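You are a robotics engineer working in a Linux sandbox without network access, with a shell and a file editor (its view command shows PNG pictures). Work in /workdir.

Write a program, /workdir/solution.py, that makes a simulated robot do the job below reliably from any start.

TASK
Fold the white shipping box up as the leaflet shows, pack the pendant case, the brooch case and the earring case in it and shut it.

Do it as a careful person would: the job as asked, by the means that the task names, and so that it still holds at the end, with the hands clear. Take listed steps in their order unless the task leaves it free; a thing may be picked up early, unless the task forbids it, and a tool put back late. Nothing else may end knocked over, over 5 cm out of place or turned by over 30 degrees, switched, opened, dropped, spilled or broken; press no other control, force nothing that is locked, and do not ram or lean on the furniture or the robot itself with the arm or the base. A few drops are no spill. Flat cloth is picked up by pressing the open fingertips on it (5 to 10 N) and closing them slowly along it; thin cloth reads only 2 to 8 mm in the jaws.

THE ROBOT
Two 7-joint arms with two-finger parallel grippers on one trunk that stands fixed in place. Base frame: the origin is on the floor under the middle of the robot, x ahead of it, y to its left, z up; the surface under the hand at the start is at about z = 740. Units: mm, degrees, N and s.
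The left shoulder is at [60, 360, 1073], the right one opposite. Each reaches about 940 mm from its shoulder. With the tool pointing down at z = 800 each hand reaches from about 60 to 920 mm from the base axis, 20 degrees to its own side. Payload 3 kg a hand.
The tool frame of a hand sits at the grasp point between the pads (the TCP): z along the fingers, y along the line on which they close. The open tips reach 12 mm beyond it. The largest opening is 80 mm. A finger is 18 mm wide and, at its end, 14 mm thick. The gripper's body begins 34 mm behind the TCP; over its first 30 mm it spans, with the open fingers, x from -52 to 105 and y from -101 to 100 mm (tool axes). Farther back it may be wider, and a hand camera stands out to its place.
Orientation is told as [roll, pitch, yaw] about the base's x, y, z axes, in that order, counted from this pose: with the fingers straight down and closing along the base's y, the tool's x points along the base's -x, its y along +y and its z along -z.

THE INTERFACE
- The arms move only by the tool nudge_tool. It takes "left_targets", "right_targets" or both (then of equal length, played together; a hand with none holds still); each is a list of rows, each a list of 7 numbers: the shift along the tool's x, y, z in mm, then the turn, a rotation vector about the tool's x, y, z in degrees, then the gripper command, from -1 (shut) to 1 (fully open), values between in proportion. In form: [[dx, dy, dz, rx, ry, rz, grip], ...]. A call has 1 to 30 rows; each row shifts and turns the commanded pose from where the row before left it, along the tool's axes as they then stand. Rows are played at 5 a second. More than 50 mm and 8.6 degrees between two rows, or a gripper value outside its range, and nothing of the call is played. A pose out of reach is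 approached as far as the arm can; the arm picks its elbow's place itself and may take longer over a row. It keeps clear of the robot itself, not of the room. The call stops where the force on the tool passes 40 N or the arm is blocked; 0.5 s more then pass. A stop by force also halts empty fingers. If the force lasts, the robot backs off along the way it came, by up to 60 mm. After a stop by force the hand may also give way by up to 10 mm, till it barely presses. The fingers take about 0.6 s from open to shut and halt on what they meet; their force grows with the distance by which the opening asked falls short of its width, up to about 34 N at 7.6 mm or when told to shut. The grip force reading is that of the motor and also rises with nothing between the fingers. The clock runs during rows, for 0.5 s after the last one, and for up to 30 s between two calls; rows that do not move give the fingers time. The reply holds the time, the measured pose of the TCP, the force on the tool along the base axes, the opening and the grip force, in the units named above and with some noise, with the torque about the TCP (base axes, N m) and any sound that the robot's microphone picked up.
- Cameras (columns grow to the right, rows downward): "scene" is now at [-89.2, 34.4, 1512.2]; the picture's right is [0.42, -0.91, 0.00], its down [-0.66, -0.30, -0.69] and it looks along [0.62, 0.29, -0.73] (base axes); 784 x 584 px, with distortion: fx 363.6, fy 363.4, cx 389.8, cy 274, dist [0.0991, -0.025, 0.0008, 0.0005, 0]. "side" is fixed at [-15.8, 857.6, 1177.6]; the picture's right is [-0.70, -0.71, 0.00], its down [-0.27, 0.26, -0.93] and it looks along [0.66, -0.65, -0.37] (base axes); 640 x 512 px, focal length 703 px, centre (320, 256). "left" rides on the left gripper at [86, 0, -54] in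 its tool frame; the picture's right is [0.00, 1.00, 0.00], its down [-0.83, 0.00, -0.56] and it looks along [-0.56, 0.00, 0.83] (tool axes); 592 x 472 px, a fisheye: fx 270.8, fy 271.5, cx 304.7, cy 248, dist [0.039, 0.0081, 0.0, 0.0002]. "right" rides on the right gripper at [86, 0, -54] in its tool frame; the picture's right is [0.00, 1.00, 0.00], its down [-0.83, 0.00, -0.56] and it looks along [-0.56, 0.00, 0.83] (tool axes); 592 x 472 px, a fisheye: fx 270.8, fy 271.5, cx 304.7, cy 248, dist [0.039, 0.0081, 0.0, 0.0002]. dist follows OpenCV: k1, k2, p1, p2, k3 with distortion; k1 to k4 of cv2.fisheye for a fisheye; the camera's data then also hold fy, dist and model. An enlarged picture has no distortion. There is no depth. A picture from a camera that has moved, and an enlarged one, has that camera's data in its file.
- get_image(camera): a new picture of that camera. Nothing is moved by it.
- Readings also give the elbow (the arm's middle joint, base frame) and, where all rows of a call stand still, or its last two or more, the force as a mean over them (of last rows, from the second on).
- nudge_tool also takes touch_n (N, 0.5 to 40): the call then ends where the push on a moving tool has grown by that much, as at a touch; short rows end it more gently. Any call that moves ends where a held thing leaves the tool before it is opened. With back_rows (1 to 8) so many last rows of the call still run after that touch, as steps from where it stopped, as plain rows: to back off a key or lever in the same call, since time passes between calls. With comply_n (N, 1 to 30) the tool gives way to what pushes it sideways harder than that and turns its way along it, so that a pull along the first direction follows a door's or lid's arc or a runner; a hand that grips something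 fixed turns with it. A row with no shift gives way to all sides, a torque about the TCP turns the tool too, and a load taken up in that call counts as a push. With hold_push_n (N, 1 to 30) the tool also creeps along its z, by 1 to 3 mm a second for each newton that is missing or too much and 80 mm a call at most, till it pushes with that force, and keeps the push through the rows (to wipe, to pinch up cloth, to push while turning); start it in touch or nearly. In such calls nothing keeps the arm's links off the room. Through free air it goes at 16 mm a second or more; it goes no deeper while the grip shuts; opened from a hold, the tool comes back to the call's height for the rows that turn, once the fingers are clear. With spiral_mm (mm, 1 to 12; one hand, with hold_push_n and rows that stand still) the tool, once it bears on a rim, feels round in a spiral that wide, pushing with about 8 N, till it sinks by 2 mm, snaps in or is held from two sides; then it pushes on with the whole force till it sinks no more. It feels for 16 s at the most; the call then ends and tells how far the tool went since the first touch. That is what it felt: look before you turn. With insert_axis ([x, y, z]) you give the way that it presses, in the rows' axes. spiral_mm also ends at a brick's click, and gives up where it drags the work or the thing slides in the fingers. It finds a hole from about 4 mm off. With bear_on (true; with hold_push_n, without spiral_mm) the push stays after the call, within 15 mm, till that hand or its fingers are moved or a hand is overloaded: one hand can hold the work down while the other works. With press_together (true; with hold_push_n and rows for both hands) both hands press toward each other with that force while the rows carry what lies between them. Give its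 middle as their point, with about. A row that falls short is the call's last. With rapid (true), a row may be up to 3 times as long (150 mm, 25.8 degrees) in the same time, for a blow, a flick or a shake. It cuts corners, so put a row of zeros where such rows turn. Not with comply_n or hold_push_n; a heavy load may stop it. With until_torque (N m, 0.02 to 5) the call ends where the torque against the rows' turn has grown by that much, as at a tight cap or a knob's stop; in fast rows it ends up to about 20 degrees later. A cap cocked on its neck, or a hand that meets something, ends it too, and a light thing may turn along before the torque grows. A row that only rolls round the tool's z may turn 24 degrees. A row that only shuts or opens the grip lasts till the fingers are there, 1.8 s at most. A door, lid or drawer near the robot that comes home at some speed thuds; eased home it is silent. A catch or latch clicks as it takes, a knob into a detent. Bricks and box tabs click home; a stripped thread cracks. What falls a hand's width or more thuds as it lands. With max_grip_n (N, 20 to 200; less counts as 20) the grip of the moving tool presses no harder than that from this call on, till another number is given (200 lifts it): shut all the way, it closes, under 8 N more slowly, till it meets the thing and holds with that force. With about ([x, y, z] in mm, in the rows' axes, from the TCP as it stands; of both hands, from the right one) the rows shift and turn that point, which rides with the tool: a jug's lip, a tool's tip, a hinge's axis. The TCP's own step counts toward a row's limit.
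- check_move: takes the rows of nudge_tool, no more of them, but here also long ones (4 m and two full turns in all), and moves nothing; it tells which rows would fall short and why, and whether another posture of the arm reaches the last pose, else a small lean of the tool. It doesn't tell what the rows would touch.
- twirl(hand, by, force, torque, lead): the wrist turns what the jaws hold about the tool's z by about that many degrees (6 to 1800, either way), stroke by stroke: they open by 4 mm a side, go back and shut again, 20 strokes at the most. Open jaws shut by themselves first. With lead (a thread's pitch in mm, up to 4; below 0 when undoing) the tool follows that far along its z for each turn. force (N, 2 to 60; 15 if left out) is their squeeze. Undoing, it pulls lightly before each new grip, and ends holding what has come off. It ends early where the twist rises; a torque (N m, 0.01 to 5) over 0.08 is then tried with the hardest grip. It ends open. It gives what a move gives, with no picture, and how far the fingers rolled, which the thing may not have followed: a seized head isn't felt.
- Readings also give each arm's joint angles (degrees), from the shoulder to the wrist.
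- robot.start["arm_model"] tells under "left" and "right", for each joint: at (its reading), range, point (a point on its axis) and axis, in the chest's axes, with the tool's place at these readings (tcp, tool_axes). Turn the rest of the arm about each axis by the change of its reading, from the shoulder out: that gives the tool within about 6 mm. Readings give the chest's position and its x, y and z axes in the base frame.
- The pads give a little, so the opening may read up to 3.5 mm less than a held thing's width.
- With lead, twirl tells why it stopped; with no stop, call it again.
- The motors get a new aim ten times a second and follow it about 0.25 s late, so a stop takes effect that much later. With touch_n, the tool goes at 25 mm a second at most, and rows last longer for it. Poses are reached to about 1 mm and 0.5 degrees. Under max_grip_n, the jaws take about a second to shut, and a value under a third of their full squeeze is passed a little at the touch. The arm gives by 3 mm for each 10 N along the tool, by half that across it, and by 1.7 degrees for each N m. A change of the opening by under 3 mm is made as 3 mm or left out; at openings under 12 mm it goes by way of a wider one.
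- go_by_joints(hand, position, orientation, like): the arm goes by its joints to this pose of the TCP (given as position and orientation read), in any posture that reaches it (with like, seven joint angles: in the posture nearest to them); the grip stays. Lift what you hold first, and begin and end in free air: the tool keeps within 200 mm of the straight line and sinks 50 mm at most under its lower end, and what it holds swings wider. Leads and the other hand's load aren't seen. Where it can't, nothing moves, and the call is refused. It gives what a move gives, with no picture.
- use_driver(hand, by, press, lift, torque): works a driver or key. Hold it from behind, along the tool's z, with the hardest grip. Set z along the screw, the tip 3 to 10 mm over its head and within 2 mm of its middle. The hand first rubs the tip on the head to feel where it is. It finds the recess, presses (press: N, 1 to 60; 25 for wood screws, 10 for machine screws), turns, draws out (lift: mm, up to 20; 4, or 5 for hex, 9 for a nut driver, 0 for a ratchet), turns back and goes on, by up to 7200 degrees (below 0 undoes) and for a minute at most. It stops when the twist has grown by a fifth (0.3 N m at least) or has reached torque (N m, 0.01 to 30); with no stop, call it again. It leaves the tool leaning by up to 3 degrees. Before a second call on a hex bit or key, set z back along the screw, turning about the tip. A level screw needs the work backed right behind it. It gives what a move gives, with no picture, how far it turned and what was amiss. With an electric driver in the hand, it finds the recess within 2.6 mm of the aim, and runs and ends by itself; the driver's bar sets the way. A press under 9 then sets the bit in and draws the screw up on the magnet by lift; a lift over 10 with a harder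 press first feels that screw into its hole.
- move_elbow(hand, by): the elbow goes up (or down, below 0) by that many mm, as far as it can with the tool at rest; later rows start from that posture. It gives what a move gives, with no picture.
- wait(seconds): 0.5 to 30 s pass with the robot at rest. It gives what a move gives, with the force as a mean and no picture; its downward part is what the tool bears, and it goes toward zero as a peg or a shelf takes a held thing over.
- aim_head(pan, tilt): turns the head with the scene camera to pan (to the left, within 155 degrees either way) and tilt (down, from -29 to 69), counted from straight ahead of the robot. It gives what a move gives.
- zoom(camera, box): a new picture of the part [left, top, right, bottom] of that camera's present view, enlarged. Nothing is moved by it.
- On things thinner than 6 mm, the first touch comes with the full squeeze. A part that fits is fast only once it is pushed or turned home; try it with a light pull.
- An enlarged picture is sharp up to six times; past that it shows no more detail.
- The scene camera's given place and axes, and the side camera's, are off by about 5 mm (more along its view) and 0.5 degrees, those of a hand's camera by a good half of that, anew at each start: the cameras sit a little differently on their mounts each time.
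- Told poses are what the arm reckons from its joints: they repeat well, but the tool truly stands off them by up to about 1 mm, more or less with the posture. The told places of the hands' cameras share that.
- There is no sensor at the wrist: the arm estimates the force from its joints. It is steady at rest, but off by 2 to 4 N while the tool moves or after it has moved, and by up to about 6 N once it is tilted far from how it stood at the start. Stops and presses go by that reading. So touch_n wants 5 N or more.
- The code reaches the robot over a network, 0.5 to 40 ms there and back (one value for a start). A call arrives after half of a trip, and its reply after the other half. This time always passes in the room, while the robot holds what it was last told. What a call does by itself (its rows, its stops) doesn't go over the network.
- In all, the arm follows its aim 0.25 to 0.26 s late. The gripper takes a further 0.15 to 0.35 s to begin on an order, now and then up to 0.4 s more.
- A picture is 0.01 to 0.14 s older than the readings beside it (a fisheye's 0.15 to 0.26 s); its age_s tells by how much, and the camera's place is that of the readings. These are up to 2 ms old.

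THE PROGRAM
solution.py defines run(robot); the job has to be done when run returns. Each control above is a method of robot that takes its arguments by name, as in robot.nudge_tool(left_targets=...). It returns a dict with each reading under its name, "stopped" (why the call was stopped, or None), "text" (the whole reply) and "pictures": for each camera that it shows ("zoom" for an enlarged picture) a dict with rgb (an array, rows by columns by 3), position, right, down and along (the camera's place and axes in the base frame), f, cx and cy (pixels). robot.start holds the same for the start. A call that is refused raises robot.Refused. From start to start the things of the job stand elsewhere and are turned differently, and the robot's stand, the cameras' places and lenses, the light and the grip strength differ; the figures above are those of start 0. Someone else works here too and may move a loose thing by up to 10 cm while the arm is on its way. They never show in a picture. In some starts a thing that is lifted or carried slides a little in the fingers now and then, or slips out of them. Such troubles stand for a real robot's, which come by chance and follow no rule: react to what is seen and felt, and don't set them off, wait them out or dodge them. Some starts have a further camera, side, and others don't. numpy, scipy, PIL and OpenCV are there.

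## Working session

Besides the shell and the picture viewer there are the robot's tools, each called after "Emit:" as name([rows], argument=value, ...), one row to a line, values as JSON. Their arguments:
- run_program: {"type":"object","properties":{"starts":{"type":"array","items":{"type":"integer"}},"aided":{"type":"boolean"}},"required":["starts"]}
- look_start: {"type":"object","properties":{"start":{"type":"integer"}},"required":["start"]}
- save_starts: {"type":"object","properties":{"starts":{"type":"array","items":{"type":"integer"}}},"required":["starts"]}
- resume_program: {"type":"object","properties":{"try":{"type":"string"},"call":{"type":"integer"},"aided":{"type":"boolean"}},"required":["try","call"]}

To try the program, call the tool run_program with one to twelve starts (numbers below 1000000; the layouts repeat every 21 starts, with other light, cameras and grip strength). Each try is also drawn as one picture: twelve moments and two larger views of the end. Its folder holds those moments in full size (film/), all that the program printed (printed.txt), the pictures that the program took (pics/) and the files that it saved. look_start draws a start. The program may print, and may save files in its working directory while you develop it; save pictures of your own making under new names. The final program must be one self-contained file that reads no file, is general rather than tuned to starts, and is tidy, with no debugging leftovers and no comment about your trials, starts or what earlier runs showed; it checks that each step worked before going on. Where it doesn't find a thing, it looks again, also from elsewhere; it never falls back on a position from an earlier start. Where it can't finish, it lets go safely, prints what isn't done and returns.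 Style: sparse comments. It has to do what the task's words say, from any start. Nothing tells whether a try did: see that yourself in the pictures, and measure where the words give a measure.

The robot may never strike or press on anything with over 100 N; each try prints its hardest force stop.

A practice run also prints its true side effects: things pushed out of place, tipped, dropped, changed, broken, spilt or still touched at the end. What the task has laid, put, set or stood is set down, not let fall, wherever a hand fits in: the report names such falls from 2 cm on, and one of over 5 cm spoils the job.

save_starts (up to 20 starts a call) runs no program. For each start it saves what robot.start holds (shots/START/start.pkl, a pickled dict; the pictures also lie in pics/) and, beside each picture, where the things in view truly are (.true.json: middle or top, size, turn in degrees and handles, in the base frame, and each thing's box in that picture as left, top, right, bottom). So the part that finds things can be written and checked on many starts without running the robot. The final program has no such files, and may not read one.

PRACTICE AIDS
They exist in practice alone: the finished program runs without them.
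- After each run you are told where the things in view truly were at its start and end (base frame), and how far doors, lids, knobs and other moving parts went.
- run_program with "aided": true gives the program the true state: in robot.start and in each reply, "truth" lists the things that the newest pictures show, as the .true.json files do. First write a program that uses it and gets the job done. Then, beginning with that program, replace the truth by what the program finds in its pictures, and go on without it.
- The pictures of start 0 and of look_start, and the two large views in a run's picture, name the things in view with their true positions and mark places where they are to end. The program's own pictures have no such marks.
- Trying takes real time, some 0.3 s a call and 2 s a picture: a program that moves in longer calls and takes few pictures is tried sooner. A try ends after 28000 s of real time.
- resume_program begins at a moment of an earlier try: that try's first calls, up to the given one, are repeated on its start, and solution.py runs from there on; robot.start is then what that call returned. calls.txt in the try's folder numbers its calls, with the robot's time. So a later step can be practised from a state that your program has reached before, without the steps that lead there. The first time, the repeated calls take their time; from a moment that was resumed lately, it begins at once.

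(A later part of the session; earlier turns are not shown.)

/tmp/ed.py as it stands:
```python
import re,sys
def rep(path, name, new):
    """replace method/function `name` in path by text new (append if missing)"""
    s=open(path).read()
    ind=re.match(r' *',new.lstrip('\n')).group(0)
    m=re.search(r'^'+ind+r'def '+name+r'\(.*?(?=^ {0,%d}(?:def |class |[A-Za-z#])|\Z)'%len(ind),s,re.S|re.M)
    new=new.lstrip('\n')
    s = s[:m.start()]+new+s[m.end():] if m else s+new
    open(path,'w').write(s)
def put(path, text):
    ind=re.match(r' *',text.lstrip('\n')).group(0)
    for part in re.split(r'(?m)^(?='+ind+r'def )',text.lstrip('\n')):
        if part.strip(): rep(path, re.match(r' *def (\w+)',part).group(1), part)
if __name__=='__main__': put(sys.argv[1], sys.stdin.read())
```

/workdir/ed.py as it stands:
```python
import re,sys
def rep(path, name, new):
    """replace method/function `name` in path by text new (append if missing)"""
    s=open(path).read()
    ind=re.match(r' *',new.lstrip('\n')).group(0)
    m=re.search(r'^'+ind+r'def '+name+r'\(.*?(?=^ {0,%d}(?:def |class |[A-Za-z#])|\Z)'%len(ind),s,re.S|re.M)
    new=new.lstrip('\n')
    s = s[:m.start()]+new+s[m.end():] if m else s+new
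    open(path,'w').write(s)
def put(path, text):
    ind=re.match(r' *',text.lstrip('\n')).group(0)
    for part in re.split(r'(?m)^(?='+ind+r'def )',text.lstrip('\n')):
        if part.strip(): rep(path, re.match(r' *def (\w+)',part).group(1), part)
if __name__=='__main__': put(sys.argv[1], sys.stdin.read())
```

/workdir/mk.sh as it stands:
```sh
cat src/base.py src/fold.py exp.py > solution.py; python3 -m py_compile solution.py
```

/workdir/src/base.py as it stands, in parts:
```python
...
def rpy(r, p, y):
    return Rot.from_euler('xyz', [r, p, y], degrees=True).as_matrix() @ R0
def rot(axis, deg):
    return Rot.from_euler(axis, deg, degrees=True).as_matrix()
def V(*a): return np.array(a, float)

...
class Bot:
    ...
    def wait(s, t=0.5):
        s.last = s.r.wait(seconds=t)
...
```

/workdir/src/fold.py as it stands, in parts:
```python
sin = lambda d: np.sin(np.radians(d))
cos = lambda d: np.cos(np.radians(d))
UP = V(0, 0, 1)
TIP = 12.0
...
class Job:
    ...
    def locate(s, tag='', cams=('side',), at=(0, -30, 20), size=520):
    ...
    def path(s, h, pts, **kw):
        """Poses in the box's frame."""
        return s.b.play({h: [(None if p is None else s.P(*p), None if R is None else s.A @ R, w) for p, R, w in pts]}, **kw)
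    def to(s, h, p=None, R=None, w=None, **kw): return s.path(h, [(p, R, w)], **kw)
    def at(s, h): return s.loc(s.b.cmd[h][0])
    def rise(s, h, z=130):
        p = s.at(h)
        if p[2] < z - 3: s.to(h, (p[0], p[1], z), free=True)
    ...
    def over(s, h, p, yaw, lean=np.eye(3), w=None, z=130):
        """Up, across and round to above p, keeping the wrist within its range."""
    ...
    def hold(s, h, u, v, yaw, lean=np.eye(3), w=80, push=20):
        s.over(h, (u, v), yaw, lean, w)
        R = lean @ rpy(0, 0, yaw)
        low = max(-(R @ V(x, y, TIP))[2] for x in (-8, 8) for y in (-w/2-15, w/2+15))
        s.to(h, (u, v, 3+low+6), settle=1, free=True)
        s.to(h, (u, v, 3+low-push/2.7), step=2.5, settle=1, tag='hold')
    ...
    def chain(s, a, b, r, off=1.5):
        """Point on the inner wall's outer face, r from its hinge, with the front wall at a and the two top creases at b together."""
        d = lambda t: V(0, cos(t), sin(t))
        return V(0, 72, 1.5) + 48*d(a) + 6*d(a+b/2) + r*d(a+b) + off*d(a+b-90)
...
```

Emit:
resume_program(try="runs/027_start0", call=159, aided=true)

```text
start 0: the program ran to its end; ended at 328 s after 39 calls; force stops 0; side effects: none; picture: runs/029_start0/film.png
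truly, at the start (base frame, mm): white shipping box middle [670.0, 120.0, 741.0], turned -180.0 degrees; pendant case middle [551.0, 537.0, 756.0], turned 163.0 degrees; white shipping box inside top [670.0, 118.0, 743.0], turned -180.0 degrees; brooch case middle [533.0, 454.0, 756.0], turned 168.0 degrees; earring case middle [516.0, 373.0, 756.0], turned 173.0 degrees; white shipping box right back ear middle [550.0, 25.0, 741.0], turned to 0.0 degrees (shut 90.0, open 0.0); white shipping box right lid wing middle [560.0, -69.0, 741.0], turned to 0.0 degrees (shut 90.0, open 0.0); order board middle [533.0, 454.0, 743.0], turned 168.0 degrees; white shipping box right side middle [549.0, 120.0, 741.0], turned to 0.0 degrees (shut 90.0, open 0.0); white shipping box back wall middle [670.0, 24.0, 741.0], turned to -0.0 degrees (shut 90.0, open 0.0); white shipping box lid middle [670.0, -66.0, 741.0], turned to 0.0 degrees (shut 90.0, open 0.0); white shipping box lid flap middle [670.0, -152.0, 741.0], turned to 0.0 degrees (shut 90.0, open 0.0); white shipping box right front ear middle [549.0, 217.0, 741.0], turned to -0.0 degrees (shut 90.0, open 0.0); white shipping box left lid wing middle [780.0, -69.0, 741.0], turned to 0.0 degrees (shut 90.0, open 0.0); white shipping box left back ear middle [790.0, 25.0, 741.0], turned to 0.0 degrees (shut 90.0, open 0.0); white shipping box front wall middle [670.0, 216.0, 741.0], turned to -0.0 degrees (shut 90.0, open 0.0)
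truly, at the end (base frame, mm): white shipping box middle [506.0, -5.0, 742.0], turned -175.0 degrees; pendant case middle [551.0, 537.0, 756.0], turned 163.0 degrees; white shipping box inside top [506.0, -7.0, 743.0], turned -175.0 degrees; brooch case middle [533.0, 454.0, 756.0], turned 168.0 degrees; earring case middle [516.0, 373.0, 756.0], turned 173.0 degrees; white shipping box back wall middle [514.0, -101.0, 742.0], turned to -0.0 degrees (shut 90.0, open 0.0); white shipping box right back ear middle [432.0, -83.0, 773.0], turned to 83.1 degrees (shut 90.0, open 0.0); white shipping box left back ear middle [590.0, -69.0, 773.0], turned to 84.1 degrees (shut 90.0, open 0.0); white shipping box left front ear middle [577.0, 72.0, 774.0], turned to 83.5 degrees (shut 90.0, open 0.0); white shipping box right front ear middle [422.0, 60.0, 774.0], turned to 82.3 degrees (shut 90.0, open 0.0); white shipping box front wall middle [498.0, 90.0, 742.0], turned to 0.3 degrees (shut 90.0, open 0.0); white shipping box wall top middle [496.0, 117.0, 742.0], turned to 8.1 degrees (shut 90.0, open 0.0); white shipping box inner wall middle [493.0, 144.0, 746.0], turned to -1.4 degrees (shut 90.0, open 0.0); white shipping box lid middle [521.0, -191.0, 742.0], turned to 0.1 degrees (shut 90.0, open 0.0); white shipping box left side middle [610.0, 3.0, 764.0], turned to 70.8 degrees (shut 90.0, open 0.0); white shipping box right side middle [401.0, -14.0, 764.0], turned to 69.7 degrees (shut 90.0, open 0.0)
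truly, parts that move: white shipping box right back ear turns from 90 (shut) to 0 (open) degrees: 0 at the start, 0 to 83.2 on the way, 83.1 at the end; white shipping box right lid wing turns from 90 (shut) to 0 (open) degrees: 0 at the start, 0 to 0.1 on the way, 0.1 at the end; white shipping box right side turns from 90 (shut) to 0 (open) degrees: 0 at the start, 0 to 69.7 on the way, 69.7 at the end; white shipping box back wall turns from 90 (shut) to 0 (open) degrees: -0 at the start, -0 to 0.8 on the way, -0 at the end; white shipping box lid turns from 90 (shut) to 0 (open) degrees: 0 at the start, 0 to 0.1 on the way, 0.1 at the end; white shipping box lid flap turns from 90 (shut) to 0 (open) degrees: 0 at the start, 0 to 0 on the way, 0 at the end; white shipping box right front ear turns from 90 (shut) to 0 (open) degrees: -0 at the start, -0 to 82.4 on the way, 82.3 at the end; white shipping box left lid wing turns from 90 (shut) to 0 (open) degrees: 0 at the start, 0 to 0 on the way, 0 at the end
   # start (505.0, -5.0, 741.0, 5.0, 0) lbe=84 ls=71 rbe=83 rs=70
284.8 down l p[487.8 179.5 752.4] e[-1.1  0.7 -0.2] 0.6 F[2.7 3.3 0.4] w0.0 
290.0 one l p[489.7 168.1 797.9] e[-0.3  2.2  0.2] 0.4 F[0.8 5.9 0.4] w0.0 
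   # one (506.0, -5.0, 743.0, 5.0, 1) fw=14 iw=11 lfe=84 rfe=82 wt=12
   # rest (506.0, -5.0, 742.0, 5.0, 0) fw=-0 iw=1 wt=1
300.4 two l p[494.2 130.3 825.5] e[ 0.1 -0.4  0. ] 0.4 F[ 1.3  1.5 -1.2] w0.0 
   # two (506.0, -5.0, 741.0, 5.0, 0) iw=-1 wt=8
   # rest (506.0, -5.0, 741.0, 5.0, 0) 
309.3 up l p[492.2 145.8 820.7] e[-0.6 -0.5  0.5] 0.1 F[ 1.   1.4 -0.3] w44.0 
   # up (506.0, -5.0, 741.0, 5.0, 0) 
313.1 wall l p[499.   72.8 828.1] e[-0.2 -0.2 -0.2] 0.1 F[ 0.9 -0.4  2.5] w44.0 
   # wall (506.0, -5.0, 741.0, 5.0, 0) 
315.0 top l p[499.6  63.5 804.4] e[-0.4  0.3  0.1] 0.4 F[ 1.3 -0.2  3.1] w44.0 
   # top (506.0, -5.0, 741.0, 5.0, 0) 
316.4 b105 l p[500.2  59.8 796.9] e[-0.1  0.5 -0.1] 0.4 F[ 0.5 -0.1  1.7] w41.0 
   #  (506.0, -5.0, 741.0, 5.0, 0) 
317.9 b120 l p[500.4  56.2 790.3] e[-0.2 -0.3 -0. ] 0.3 F[1.9 0.5 1.9] w35.0 
   #  (506.0, -5.0, 741.0, 5.0, 0) 
319.3 b135 l p[500.9  54.6 783.3] e[0.1 0.4 0.1] 0.1 F[0.9 1.  1.3] w29.0 
   #  (506.0, -5.0, 741.0, 5.0, 0) 
320.8 b150 l p[500.3  55.5 776.9] e[-0.4  0.3  0.2] 0.2 F[ 2.  -0.3  0.5] w23.0 
   #  (506.0, -5.0, 741.0, 5.0, 0) 
322.0 b165 l p[500.2  58.1 772. ] e[-0.2 -0.5 -0.4] 0.3 F[0.8 0.2 1.4] w15.0 
   #  (506.0, -5.0, 741.0, 5.0, 0) 
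323.1 b180 l p[499.2  62.7 770.4] e[-0.9  0.   0.3] 0.3 F[ 2.2  0.4 -0.5] w8.0 
   #  (506.0, -5.0, 741.0, 5.0, 0) 
   # free (506.0, -5.0, 741.0, 5.0, 0)
```

```bash
cd /workdir; python3 ed.py src/fold.py <<'EOF'
    def first_stroke(s, h, hinge, out, L, yaw, top):
        """Starts a flat flap by the friction of a finger's back on its edge."""
        hinge, out = V(*hinge), V(*out)
        def tcp(r, z): return (hinge + out*(r+13.5) + UP*(z+TIP), None, None)
        s.over(h, tcp(L+8, 0)[0], yaw, w=0)
        s.path(h, [tcp(L+4, 6)], settle=1, free=True); s.path(h, [tcp(L+4, 0), tcp(L-2, 0)], step=1.5, settle=1, tag='down')
        ax = [float(x) for x in np.round(s.b.cmd[h][1].T @ s.A @ -out, 2)]
        s.path(h, [tcp(L-2, 0)]*4 + [tcp(L*cos(t)-2, L*sin(t)) for t in np.linspace(0, top, int(top/3)+1)[1:]], step=4, settle=5, tag='rise', hold_push_n=11, insert_axis=ax)
        s.locate('risen')
        s.b.wait(2)
        s.path(h, [tcp(L+5, L*sin(top-3)), tcp(L+5, 3)], step=8, settle=1, free=True)
        s.locate('rest')
    def roll_front(s, h='left'):
        def by_corner(p, back, w, tilt=0):
            R = rot('x', -tilt) @ rpy(0, 0, 0)
            return (V(*p) - R @ V(0, -w/2 - 13.5*back, TIP), R, w)
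        def edge(t, under, w=0): return by_corner(np.maximum(s.chain(0.4*(t-15), 0.6*t+6, 47) - V(0, 3, under), (-1, 0, 2)), 1, w)
        s.first_stroke(h, (0, 123, 0), (0, 1, 0), 50, 0, 54)
        s.path(h, [by_corner((0, 178, 2), 1, 44)], step=3, settle=2)
        s.path(h, [edge(t, 13, 44) for t in np.arange(15, 90, 6)], step=6, tag='up'); s.locate('up')
        pts = [by_corner(s.chain(a, b, 35), 1, 44) for a, b in ((46, 56), (64, 56), (80, 56), (88, 58))]
        s.path(h, pts, step=6, tag='wall'); s.locate('wall')
        pts = [by_corner(s.chain(89, b, 37), 1, 44, t) for b, t in ((66, 3), (74, 6), (82, 9))] + [by_corner(s.chain(89, 90, 24), 0, 44, 10)]
        s.path(h, pts, step=5, tag='top'); s.locate('top', ('side', 'scene'), (0, 60, 30), 260)
        if s.shown['fw'] < 40: return
        for b, r, w, t in ((105, 25, 40, 10), (120, 27, 35, 8), (135, 30, 29, 4), (150, 32, 23, 0), (165, 32, 15, 0), (180, 32, 7, 0)):
            s.path(h, [by_corner(s.chain(90, b, r), 0, w, t)], step=3, settle=1, tag=f'b{b}')
            s.locate('', at=(0, 60, 30), size=260)
            if s.b.last['stopped']: break
        s.to(h, w=30, settle=3); s.rise(h)
        s.locate('free', ('side', 'scene'), (0, 60, 30), 260)
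EOF
sh mk.sh
```

```text
(no output)
```

Emit:
resume_program(try="runs/027_start0", call=159, aided=true)

```text
start 0: the program ran to its end; ended at 311 s after 20 calls; force stops 0; side effects: none; picture: runs/030_start0/film.png
truly, at the start (base frame, mm): white shipping box middle [670.0, 120.0, 741.0], turned -180.0 degrees; pendant case middle [551.0, 537.0, 756.0], turned 163.0 degrees; white shipping box inside top [670.0, 118.0, 743.0], turned -180.0 degrees; brooch case middle [533.0, 454.0, 756.0], turned 168.0 degrees; earring case middle [516.0, 373.0, 756.0], turned 173.0 degrees; white shipping box right back ear middle [550.0, 25.0, 741.0], turned to 0.0 degrees (shut 90.0, open 0.0); white shipping box right lid wing middle [560.0, -69.0, 741.0], turned to 0.0 degrees (shut 90.0, open 0.0); order board middle [533.0, 454.0, 743.0], turned 168.0 degrees; white shipping box right side middle [549.0, 120.0, 741.0], turned to 0.0 degrees (shut 90.0, open 0.0); white shipping box back wall middle [670.0, 24.0, 741.0], turned to -0.0 degrees (shut 90.0, open 0.0); white shipping box lid middle [670.0, -66.0, 741.0], turned to 0.0 degrees (shut 90.0, open 0.0); white shipping box lid flap middle [670.0, -152.0, 741.0], turned to 0.0 degrees (shut 90.0, open 0.0); white shipping box right front ear middle [549.0, 217.0, 741.0], turned to -0.0 degrees (shut 90.0, open 0.0); white shipping box left lid wing middle [780.0, -69.0, 741.0], turned to 0.0 degrees (shut 90.0, open 0.0); white shipping box left back ear middle [790.0, 25.0, 741.0], turned to 0.0 degrees (shut 90.0, open 0.0); white shipping box front wall middle [670.0, 216.0, 741.0], turned to -0.0 degrees (shut 90.0, open 0.0)
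truly, at the end (base frame, mm): white shipping box middle [506.0, -6.0, 742.0], turned -175.0 degrees; pendant case middle [551.0, 537.0, 756.0], turned 163.0 degrees; white shipping box inside top [506.0, -7.0, 743.0], turned -175.0 degrees; brooch case middle [533.0, 454.0, 756.0], turned 168.0 degrees; earring case middle [516.0, 373.0, 756.0], turned 173.0 degrees; white shipping box front wall middle [498.0, 90.0, 742.0], turned to 0.6 degrees (shut 90.0, open 0.0); white shipping box inner wall middle [494.0, 132.0, 766.0], turned to -0.3 degrees (shut 90.0, open 0.0); white shipping box wall top middle [496.0, 116.0, 745.0], turned to 52.9 degrees (shut 90.0, open 0.0); white shipping box left front ear middle [576.0, 72.0, 774.0], turned to 83.4 degrees (shut 90.0, open 0.0); white shipping box right front ear middle [422.0, 60.0, 774.0], turned to 82.2 degrees (shut 90.0, open 0.0); white shipping box back wall middle [514.0, -101.0, 742.0], turned to -0.0 degrees (shut 90.0, open 0.0); white shipping box right back ear middle [432.0, -84.0, 773.0], turned to 82.9 degrees (shut 90.0, open 0.0); white shipping box left back ear middle [591.0, -70.0, 773.0], turned to 84.0 degrees (shut 90.0, open 0.0); white shipping box left side middle [610.0, 3.0, 764.0], turned to 70.8 degrees (shut 90.0, open 0.0); white shipping box right side middle [401.0, -15.0, 764.0], turned to 69.7 degrees (shut 90.0, open 0.0); white shipping box lid middle [522.0, -191.0, 742.0], turned to 0.1 degrees (shut 90.0, open 0.0)
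truly, parts that move: white shipping box right back ear turns from 90 (shut) to 0 (open) degrees: 0 at the start, 0 to 83.2 on the way, 82.9 at the end; white shipping box right lid wing turns from 90 (shut) to 0 (open) degrees: 0 at the start, 0 to 0.1 on the way, 0.1 at the end; white shipping box right side turns from 90 (shut) to 0 (open) degrees: 0 at the start, 0 to 69.7 on the way, 69.7 at the end; white shipping box back wall turns from 90 (shut) to 0 (open) degrees: -0 at the start, -0 to 1.8 on the way, -0 at the end; white shipping box lid turns from 90 (shut) to 0 (open) degrees: 0 at the start, 0 to 0.1 on the way, 0.1 at the end; white shipping box lid flap turns from 90 (shut) to 0 (open) degrees: 0 at the start, 0 to 0 on the way, 0 at the end; white shipping box right front ear turns from 90 (shut) to 0 (open) degrees: -0 at the start, -0 to 82.4 on the way, 82.2 at the end; white shipping box left lid wing turns from 90 (shut) to 0 (open) degrees: 0 at the start, 0 to 0 on the way, 0 at the end
   # start (505.0, -5.0, 741.0, 5.0, 0) lbe=84 ls=71 rbe=83 rs=70
284.6 down l p[488.6 179.7 752.5] e[-0.3  0.9 -0.1] 0.2 F[3.5 3.2 0.1] w0.0 
290.6 rise l p[490.6 164.1 793.8] e[0. 0. 0.] 0.0 F[1.  9.7 2.2] w0.0 
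   # risen (506.0, -6.0, 741.0, 5.0, 0) fw=7 iw=15 lfe=84 rfe=82 wt=23
   # rest (506.0, -6.0, 741.0, 5.0, 0) fw=0 iw=1 wt=9
303.7 up l p[492.2 148.7 816.2] e[-0.4  1.6  0.1] 0.2 F[ 0.   6.1 -0.3] w43.2 
   # up (506.0, -6.0, 744.0, 5.0, 2) bw=2 fw=13 iw=13 wt=63
307.5 wall l p[499.   71.6 828.7] e[-0.2 -0.4  0.5] 0.2 F[ 1.4 -1.   0.3] w43.7 
   # wall (506.0, -6.0, 741.0, 5.0, 0) bw=-0 fw=1 iw=-0 wt=53
309.4 top l p[499.2  61.8 804.4] e[-0.8 -0.4  0. ] 0.3 F[1.5 0.2 2.5] w43.7 
   # top (506.0, -6.0, 741.0, 5.0, 0)
```

```bash
cd /workdir; python3 ed.py src/fold.py <<'EOF'
    def lift(s, h, hinge, out, L, yaw, top=88, first=36):
        s.first_stroke(h, hinge, out, L, yaw, first)
        hinge, out = V(*hinge), V(*out)
        def tcp(r, z): return (hinge + out*(r+13.5) + UP*(z+TIP), None, None)
        s.path(h, [tcp(L+3, 1), tcp(L-3, 1)], step=1.5, tag='touch')
        s.path(h, [tcp(L*cos(t) + 1.5*sin(t) - 3*np.clip((80-t)/40, 0, 1), max(1, L*sin(min(t, 58))-7)) for t in np.arange(12, top+1, 4)], step=5, settle=8, tag='lift')
        s.locate('lifted')
        s.path(h, [tcp(L+3, L*0.7)], step=12)
        s.rise(h, 90)
    def chain(s, a, b, r, off=1.5, share=0.5):
        """Point on the inner wall's outer face, r from its hinge, with the front wall at a and the two top creases at b together."""
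        d = lambda t: V(0, cos(t), sin(t))
        return V(0, 72, 1.5) + 48*d(a) + 6*d(a+b*share) + r*d(a+b) + off*d(a+b-90)
    def start_front(s, h='left'):
        s.lift(h, (0, 121, 0), (0, 1, 0), 52, 0, 96, 48)
        s.locate('rest')
        def grip(a, b, w, r=40, lean=None):
            return (s.chain(a, b, r, 0, 1), rot('x', (a+b if lean is None else lean) - 90) @ rpy(0, 0, 0), w)
        p, R, _ = grip(0, 56, 44, 42, 68)
        s.path(h, [(p + V(0, 12, 35), R, 44)], free=True)
        s.path(h, [(p, R, 44), (p, R, 0)], step=10, settle=5, tag='grip')
        s.locate('grip')
        s.path(h, [grip(a, 56 - a/6, 0, 42, 68 + a*0.6) for a in np.arange(6, 73, 6)], settle=10, tag='pull')
        s.locate('pulled')
        s.path(h, [grip(a, 46, 0, 42, 68 + a*0.6) for a in (60, 50, 40)])
        s.to(h, w=44, settle=3); s.to(h, s.at(h) + V(0, 0, 40))
        s.locate('free')
    def roll_front(s, h='left'):
        def by_corner(p, back, w, tilt=0):
            R = rot('x', -tilt) @ rpy(0, 0, 0)
            return (V(*p) - R @ V(0, -w/2 - 13.5*back, TIP), R, w)
        s.path(h, [by_corner((0, 140, 110), 1, 44), by_corner((0, 140, 66), 1, 44)], free=True)
        pts = [by_corner(s.chain(a, b, 33, share=1), 1, 44) for a, b in ((40, 48), (50, 50), (64, 52), (80, 54), (88, 58))]
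        s.path(h, pts, step=6, tag='wall'); s.locate('wall')
        pts = [by_corner(s.chain(89, b, 35, share=1), 1, 44, t) for b, t in ((66, 4), (74, 8), (82, 12))] + [by_corner(s.chain(89, 90, 23, share=1), 0, 44, 15)]
        s.path(h, pts, step=5, tag='top'); s.locate('top', ('side', 'scene'), (0, 60, 30), 260)
        if s.shown['fw'] < 40: return
        for b, r, w, t in ((105, 25, 40, 15), (120, 27, 35, 12), (135, 30, 29, 8), (150, 32, 23, 4), (165, 32, 15, 0), (180, 32, 7, 0)):
            s.path(h, [by_corner(s.chain(90, b, r, share=90/b), 0, w, t)], step=3, settle=1, tag=f'b{b}')
            s.locate('', at=(0, 60, 30), size=260)
            if s.b.last['stopped']: break
        s.to(h, w=30, settle=3); s.rise(h)
        s.locate('free', ('side', 'scene'), (0, 60, 30), 260)
EOF
cat > exp.py <<'EOF'
def run(robot):
    j = Job(robot); b = j.b
    j.C = V(505, -5, 740.6); j.locate('start')
    j.hold('right', 0, -57, 90, rot('x', 22), w=26, push=24)
    j.locate('held', at=(0,-40,30), size=260)
    j.start_front()
    j.roll_front()
    j.rise('right')
    j.locate('end')
EOF
sh mk.sh
```

```text
(no output)
```

Emit:
resume_program(try="runs/027_start0", call=159, aided=true)

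```text
start 0: the program crashed; ended at 334 s after 37 calls; force stops 2, the hardest at 40 N; side effects: none; picture: runs/031_start0/film.png
truly, at the start (base frame, mm): white shipping box middle [670.0, 120.0, 741.0], turned -180.0 degrees; pendant case middle [551.0, 537.0, 756.0], turned 163.0 degrees; white shipping box inside top [670.0, 118.0, 743.0], turned -180.0 degrees; brooch case middle [533.0, 454.0, 756.0], turned 168.0 degrees; earring case middle [516.0, 373.0, 756.0], turned 173.0 degrees; white shipping box right back ear middle [550.0, 25.0, 741.0], turned to 0.0 degrees (shut 90.0, open 0.0); white shipping box right lid wing middle [560.0, -69.0, 741.0], turned to 0.0 degrees (shut 90.0, open 0.0); order board middle [533.0, 454.0, 743.0], turned 168.0 degrees; white shipping box right side middle [549.0, 120.0, 741.0], turned to 0.0 degrees (shut 90.0, open 0.0); white shipping box back wall middle [670.0, 24.0, 741.0], turned to -0.0 degrees (shut 90.0, open 0.0); white shipping box lid middle [670.0, -66.0, 741.0], turned to 0.0 degrees (shut 90.0, open 0.0); white shipping box lid flap middle [670.0, -152.0, 741.0], turned to 0.0 degrees (shut 90.0, open 0.0); white shipping box right front ear middle [549.0, 217.0, 741.0], turned to -0.0 degrees (shut 90.0, open 0.0); white shipping box left lid wing middle [780.0, -69.0, 741.0], turned to 0.0 degrees (shut 90.0, open 0.0); white shipping box left back ear middle [790.0, 25.0, 741.0], turned to 0.0 degrees (shut 90.0, open 0.0); white shipping box front wall middle [670.0, 216.0, 741.0], turned to -0.0 degrees (shut 90.0, open 0.0)
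truly, at the end (base frame, mm): white shipping box middle [508.0, -38.0, 742.0], turned -175.0 degrees; pendant case middle [551.0, 537.0, 756.0], turned 163.0 degrees; white shipping box inside top [508.0, -40.0, 743.0], turned -175.0 degrees; brooch case middle [533.0, 454.0, 756.0], turned 168.0 degrees; earring case middle [516.0, 373.0, 756.0], turned 173.0 degrees; white shipping box front wall middle [500.0, 58.0, 741.0], turned to -0.0 degrees (shut 90.0, open 0.0); white shipping box wall top middle [497.0, 85.0, 742.0], turned to 0.3 degrees (shut 90.0, open 0.0); white shipping box back wall middle [516.0, -133.0, 742.0], turned to -0.0 degrees (shut 90.0, open 0.0); white shipping box left front ear middle [577.0, 40.0, 773.0], turned to 83.4 degrees (shut 90.0, open 0.0); white shipping box right front ear middle [428.0, 28.0, 771.0], turned to 82.3 degrees (shut 90.0, open 0.0); white shipping box left back ear middle [591.0, -102.0, 772.0], turned to 84.3 degrees (shut 90.0, open 0.0); white shipping box inner wall middle [495.0, 112.0, 742.0], turned to 0.5 degrees (shut 90.0, open 0.0); white shipping box right back ear middle [438.0, -115.0, 771.0], turned to 83.4 degrees (shut 90.0, open 0.0); white shipping box left side middle [611.0, -29.0, 765.0], turned to 73.1 degrees (shut 90.0, open 0.0); white shipping box right side middle [406.0, -46.0, 765.0], turned to 77.1 degrees (shut 90.0, open 0.0); white shipping box lid middle [523.0, -223.0, 741.0], turned to 0.0 degrees (shut 90.0, open 0.0)
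truly, parts that move: white shipping box right back ear turns from 90 (shut) to 0 (open) degrees: 0 at the start, 0 to 114.3 on the way, 83.4 at the end; white shipping box right lid wing turns from 90 (shut) to 0 (open) degrees: 0 at the start, 0 to 0.1 on the way, 0.1 at the end; white shipping box right side turns from 90 (shut) to 0 (open) degrees: 0 at the start, 0 to 81.1 on the way, 77.1 at the end; white shipping box back wall turns from 90 (shut) to 0 (open) degrees: -0 at the start, -0 to -0 on the way, -0 at the end; white shipping box lid turns from 90 (shut) to 0 (open) degrees: 0 at the start, 0 to 0.1 on the way, 0 at the end; white shipping box lid flap turns from 90 (shut) to 0 (open) degrees: 0 at the start, 0 to 0 on the way, 0 at the end; white shipping box right front ear turns from 90 (shut) to 0 (open) degrees: -0 at the start, -0 to 82.4 on the way, 82.3 at the end; white shipping box left lid wing turns from 90 (shut) to 0 (open) degrees: 0 at the start, 0 to 0 on the way, 0 at the end
   # start (505.0, -5.0, 741.0, 5.0, 0) lbe=84 ls=71 rbe=83 rs=70
284.3  r p[511.3 -62.1 766.5] e[0. 0. 0.] 0.0 F[-0.7 -1.1  4.3] w26.1 stopped in row 5 (right hand): the force on the tool passed its limit at 40 N (the reading
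286.7 hold r p[515.2 -62.9 766.3] e[0. 0. 0.] 0.0 F[0.4 1.2 1.5] w26.1 stopped in row 9 (right hand): the force on the tool passed its limit at 40 N (the reading
   # held (505.0, -5.0, 742.0, 5.0, 0) lbe=81 lfe=84 ls=68 rbe=82 rfe=82 rs=73
291.5 down l p[488.5 178.9 752.7] e[-0.4  0.1  0.1] 0.1 F[-0.1  3.8  0.4] w0.0 
297.1 rise l p[493.  129.8 791.8] e[0. 0. 0.] 0.0 F[ 1.8  1.7 -0.1] w0.0 
   # risen (508.0, -35.0, 742.0, 5.0, 0) lbe=84 ls=73 rbe=114 rs=81
   # rest (508.0, -35.0, 742.0, 5.0, 0) 
304.8 touch l p[492.1 148.3 754.2] e[0.1 0.5 0.6] 0.0 F[ 0.3  2.  -1.6] w0.0 
311.4 lift l p[495.6  94.9 789.8] e[-1.  -0.1  0.1] 0.0 F[-0.1  1.7  1.5] w0.0 
   # lifted (508.0, -38.0, 742.0, 5.0, 0) rbe=83 rs=77
   # rest (508.0, -38.0, 742.0, 5.0, 0) 
318.5 grip l p[495.4 108.4 781.1] e[ 0.2  0.1 -0.8] 0.3 F[-0.3  0.6  0.3] w0.0 
   # grip (508.0, -38.0, 742.0, 5.0, 0) 
321.1 pull l p[502.6  54.8 830.2] e[ 0.3 27.2 -0.7] 10.8 F[-1.2 17.3  5.2] w0.0  left hand out of reach, approached as far as the arm can: row 10 (row 10: the arm would meet the other arm; short by 5.0 mm and 2.0 degrees)
   # pulled (508.0, -38.0, 742.0, 5.0, 0) 
   # free (508.0, -38.0, 742.0, 5.0, 0) 
332.0 wall l p[500.2  53.3 822.6] e[-1.  13.9 -2.6] 6.0 F[1.2 2.1 1.4] w43.7 
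   # wall (508.0, -38.0, 742.0, 5.0, 0) 
333.9 top l p[501.7  40.9 796.9] e[-0.4 10.9 -1. ] 6.1 F[0.7 2.5 0. ] w43.7 
   # top (508.0, -38.0, 742.0, 5.0, 0) 
Traceback (most recent call last):
  File "solution.py", line 301, in run
    j.roll_front()
    ~~~~~~~~~~~~^^
  File "solution.py", line 262, in roll_front
    if s.shown['fw'] < 40: return
       ~~~~~~~^^^^^^
KeyError: 'fw'
```

```bash
cd /workdir; cut -c1-130 runs/016_start0/printed.txt | tail -8; python3 ed.py src/fold.py <<'EOF'
    def by_corner(s, p, back, w, tilt=0):
        R = rot('x', -tilt) @ rpy(0, 0, 0)
        return (V(*p) - R @ V(0, -w/2 - 13.5*back, TIP), R, w)
    def start_front(s, h='left'):
        s.first_stroke(h, (0, 123, 0), (0, 1, 0), 50, 0, 48)
        s.path(h, [s.by_corner((0, 177, 1), 1, 0), s.by_corner((0, 170, 1), 1, 0)], step=1.5)
        def edge(a, b): return s.by_corner(np.maximum(s.chain(a, b, 47, share=0.7) - V(0, 2, 7), (-1, 0, 1)), 1, 0)
        for part in ([(4, 14), (8, 18), (13, 22), (18, 25)], [(24, 26), (30, 27), (36, 28)], [(42, 29), (48, 30), (54, 31)]):
            s.path(h, [edge(a, b) for a, b in part], step=5, settle=2, tag='two')
            s.locate('two')
        s.b.wait(3)
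        s.path(h, [s.by_corner((0, 180, 75), 1, 0)], step=12, free=True)
        s.locate('rest')
    def roll_front(s, h='left', a0=28, b0=18):
        bc = s.by_corner
        z0 = s.chain(a0, b0, 47)[2] - 16
        s.path(h, [bc((0, 180, z0), 1, 44)], free=True, settle=2)
        s.path(h, [bc(s.chain(a, b, 47) - V(0, 0, 16), 1, 44) for a, b in ((a0, b0), (36, 25), (45, 32), (54, 38))], step=6, tag='up'); s.locate('up')
        pts = [bc(s.chain(a, b, 33, share=0.8), 1, 44) for a, b in ((64, 42), (76, 46), (86, 50), (89, 58))]
        s.path(h, pts, step=6, tag='wall'); s.locate('wall')
        pts = [bc(s.chain(89, b, 35, share=1), 1, 44, t) for b, t in ((66, 4), (74, 8), (82, 12))] + [bc(s.chain(89, 90, 23, share=1), 0, 44, 15)]
        for p in pts[1::2]:
            s.path(h, [p], step=4, tag='top'); s.locate('top', at=(0, 60, 30), size=260)
            if s.b.last['stopped']: return
        if s.shown.get('fw', 0) < 40: return
        for b, r, w, t in ((105, 25, 40, 15), (120, 27, 35, 12), (135, 30, 29, 8), (150, 32, 23, 4), (165, 32, 15, 0), (180, 32, 7, 0)):
            s.path(h, [bc(s.chain(90, b, r, share=90/b), 0, w, t)], step=2, settle=1, tag=f'b{b}')
            s.locate('', at=(0, 60, 30), size=260)
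            if s.b.last['stopped']: return
        s.to(h, w=30, settle=3); s.rise(h)
        s.locate('free', ('side', 'scene'), (0, 60, 30), 260)
EOF
cat > exp.py <<'EOF'
def run(robot):
    j = Job(robot); b = j.b
    j.C = V(505, -5, 740.6); j.locate('start')
    j.hold('right', 0, -36, 90, w=80, push=26)
    j.locate('held', at=(0,-40,30), size=260)
    j.start_front()
    j.hold('right', 0, -98, 90, rot('x', 20), push=26)
    j.roll_front()
    j.locate('end', ('side','scene'), at=(0,60,30), size=260)
EOF
sh mk.sh
```

```text
  free side 80.1 [453.0, 50.0, 742.0] Fr [0.9 0.1 1. ] p [-132.   -44.8   40.1] e [-0.2  0.2  0.2] 0
held 120 side 134.5 [453.0, 49.0, 741.0] Fr [-3.2 -0.1  4.6] p [-86.1 -44.4  37. ] e [0.3 0.6 0.6] 0
  free side 80.1 [453.0, 49.0, 742.0] Fr [0.8 0.7 0.9] p [-132.3  -45.    39.5] e [-0.5  0.  -0.4] 0
439.54537439346313
150 side 140.1 [453.0, 49.0, 741.0] Fr [-5.3  1.4  8.5] p [-83.  -43.6  34.6] e [-0.7  1.4  3.4] 0
160 side 145.9 [454.0, 49.0, 741.0] Fr [-7.8  0.  14.3] p [-80.5 -43.7  31.4] e [-0.9  1.3  5.4] 0
  free side 84.2 [454.0, 49.0, 742.0] Fr [1.3 0.9 0.3] p [-132.   -44.7   39.6] e [-0.2  0.3 -0.3] 0
later side 84.2 [453.0, 49.0, 742.0] Fr [1.1 1.  0.4] p [-132.   -44.7   39.6] e [-0.2  0.3 -0.3] 0
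```

Emit:
resume_program(try="runs/027_start0", call=159, aided=true)

```text
start 0: the program ran to its end; ended at 336 s after 41 calls; force stops 0; side effects: order box back is still touched; picture: runs/032_start0/film.png
truly, at the start (base frame, mm): white shipping box middle [670.0, 120.0, 741.0], turned -180.0 degrees; pendant case middle [551.0, 537.0, 756.0], turned 163.0 degrees; white shipping box inside top [670.0, 118.0, 743.0], turned -180.0 degrees; brooch case middle [533.0, 454.0, 756.0], turned 168.0 degrees; earring case middle [516.0, 373.0, 756.0], turned 173.0 degrees; white shipping box right back ear middle [550.0, 25.0, 741.0], turned to 0.0 degrees (shut 90.0, open 0.0); white shipping box right lid wing middle [560.0, -69.0, 741.0], turned to 0.0 degrees (shut 90.0, open 0.0); order board middle [533.0, 454.0, 743.0], turned 168.0 degrees; white shipping box right side middle [549.0, 120.0, 741.0], turned to 0.0 degrees (shut 90.0, open 0.0); white shipping box back wall middle [670.0, 24.0, 741.0], turned to -0.0 degrees (shut 90.0, open 0.0); white shipping box lid middle [670.0, -66.0, 741.0], turned to 0.0 degrees (shut 90.0, open 0.0); white shipping box lid flap middle [670.0, -152.0, 741.0], turned to 0.0 degrees (shut 90.0, open 0.0); white shipping box right front ear middle [549.0, 217.0, 741.0], turned to -0.0 degrees (shut 90.0, open 0.0); white shipping box left lid wing middle [780.0, -69.0, 741.0], turned to 0.0 degrees (shut 90.0, open 0.0); white shipping box left back ear middle [790.0, 25.0, 741.0], turned to 0.0 degrees (shut 90.0, open 0.0); white shipping box front wall middle [670.0, 216.0, 741.0], turned to -0.0 degrees (shut 90.0, open 0.0)
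truly, at the end (base frame, mm): white shipping box middle [506.0, -6.0, 741.0], turned -175.0 degrees; pendant case middle [551.0, 537.0, 756.0], turned 163.0 degrees; white shipping box inside top [507.0, -7.0, 743.0], turned -175.0 degrees; brooch case middle [533.0, 454.0, 756.0], turned 168.0 degrees; earring case middle [516.0, 373.0, 756.0], turned 173.0 degrees; white shipping box back wall middle [515.0, -101.0, 741.0], turned to -0.0 degrees (shut 90.0, open 0.0); white shipping box front wall middle [498.0, 89.0, 748.0], turned to 15.0 degrees (shut 90.0, open 0.0); white shipping box wall top middle [496.0, 115.0, 755.0], turned to 8.3 degrees (shut 90.0, open 0.0); white shipping box right front ear middle [423.0, 60.0, 774.0], turned to 82.4 degrees (shut 90.0, open 0.0); white shipping box left front ear middle [577.0, 72.0, 774.0], turned to 83.6 degrees (shut 90.0, open 0.0); white shipping box inner wall middle [494.0, 140.0, 765.0], turned to -1.2 degrees (shut 90.0, open 0.0); white shipping box left back ear middle [591.0, -69.0, 773.0], turned to 84.2 degrees (shut 90.0, open 0.0); white shipping box right back ear middle [433.0, -83.0, 773.0], turned to 83.2 degrees (shut 90.0, open 0.0); white shipping box lid middle [522.0, -191.0, 742.0], turned to 0.1 degrees (shut 90.0, open 0.0); white shipping box right side middle [402.0, -15.0, 764.0], turned to 69.7 degrees (shut 90.0, open 0.0); white shipping box left side middle [610.0, 3.0, 764.0], turned to 70.8 degrees (shut 90.0, open 0.0)
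truly, parts that move: white shipping box right back ear turns from 90 (shut) to 0 (open) degrees: 0 at the start, 0 to 83.2 on the way, 83.2 at the end; white shipping box right lid wing turns from 90 (shut) to 0 (open) degrees: 0 at the start, 0 to 0.1 on the way, 0.1 at the end; white shipping box right side turns from 90 (shut) to 0 (open) degrees: 0 at the start, 0 to 69.7 on the way, 69.7 at the end; white shipping box back wall turns from 90 (shut) to 0 (open) degrees: -0 at the start, -0 to -0 on the way, -0 at the end; white shipping box lid turns from 90 (shut) to 0 (open) degrees: 0 at the start, 0 to 0.1 on the way, 0.1 at the end; white shipping box lid flap turns from 90 (shut) to 0 (open) degrees: 0 at the start, 0 to 0 on the way, 0 at the end; white shipping box right front ear turns from 90 (shut) to 0 (open) degrees: -0 at the start, -0 to 82.4 on the way, 82.4 at the end; white shipping box left lid wing turns from 90 (shut) to 0 (open) degrees: 0 at the start, 0 to 0 on the way, 0 at the end
   # start (505.0, -5.0, 741.0, 5.0, 0) lbe=84 ls=71 rbe=83 rs=70
286.3 hold r p[508.3 -40.4 755.3] e[0.2 0.4 9.4] 0.1 F[-6.7 -5.6 22.3] w80.0 
   # held (505.0, -5.0, 741.0, 5.0, 0) lfe=84 rfe=82
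290.9 down l p[488.6 179.7 752.9] e[-0.3  0.9  0.3] 0.3 F[-0.5  3.2 -1.3] w0.0 
296.4 rise l p[490.1 167.9 790.7] e[0. 0. 0.] 0.0 F[ 0.4 11.   2. ] w0.0 
   # risen (506.0, -6.0, 741.0, 5.0, 0) fw=9 iw=14 wt=14
   # rest (506.0, -6.0, 741.0, 5.0, 0) fw=0 iw=-0 wt=-0
306.6 two l p[491.  165.7 797.4] e[-0.3  2.9  1. ] 0.3 F[ 3.9  9.  -0.9] w0.0 
   # two (507.0, -6.0, 741.0, 5.0, 0) fw=14 iw=12 wt=13
309.3 two l p[493.  143.1 823.3] e[-1.1  1.9  1.5] 0.2 F[-1.   7.2  2.4] w0.0 
   # two (507.0, -6.0, 741.0, 5.0, 0) fw=28 iw=14 wt=24
312.1 two l p[496.  112.7 839.3] e[-0.6  0.3  0.9] 0.4 F[ 1.1 -0.4  0.9] w0.0 
   # two (507.0, -6.0, 741.0, 5.0, 0) fw=15 iw=-1 wt=8
   # rest (507.0, -5.0, 741.0, 5.0, 0) 
323.9 hold r p[ 516.3 -102.8  757.4] e[ 0.8 -0.2  9.4] 0.4 F[-5.1 -1.2 23.1] w79.8 
329.1 up l p[494.6 131.9 830.2] e[-0.4  0.1  0.5] 0.3 F[2.6 0.2 1.9] w44.1 
   # up (506.0, -6.0, 741.0, 5.0, 0) 
332.3 wall l p[498.9  70.8 825.5] e[-0.4 -0.1 -0. ] 0.3 F[1.5 1.4 0.8] w44.1 
   # wall (506.0, -6.0, 741.0, 5.0, 0) 
333.9 top l p[499.4  65.1 810.8] e[-0.4  0.4  0.4] 0.3 F[-0.5  0.3  0.4] w44.1 
   # top (506.0, -6.0, 741.0, 5.0, 0) 
336.0 top l p[498.9  63.1 797.5] e[-1.1  1.2 -0.5] 0.2 F[ 1.6 -0.6 -0.2] w44.1 
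   # top (506.0, -6.0, 741.0, 5.0, 0) 
   # end (506.0, -6.0, 741.0, 5.0, 0)
```

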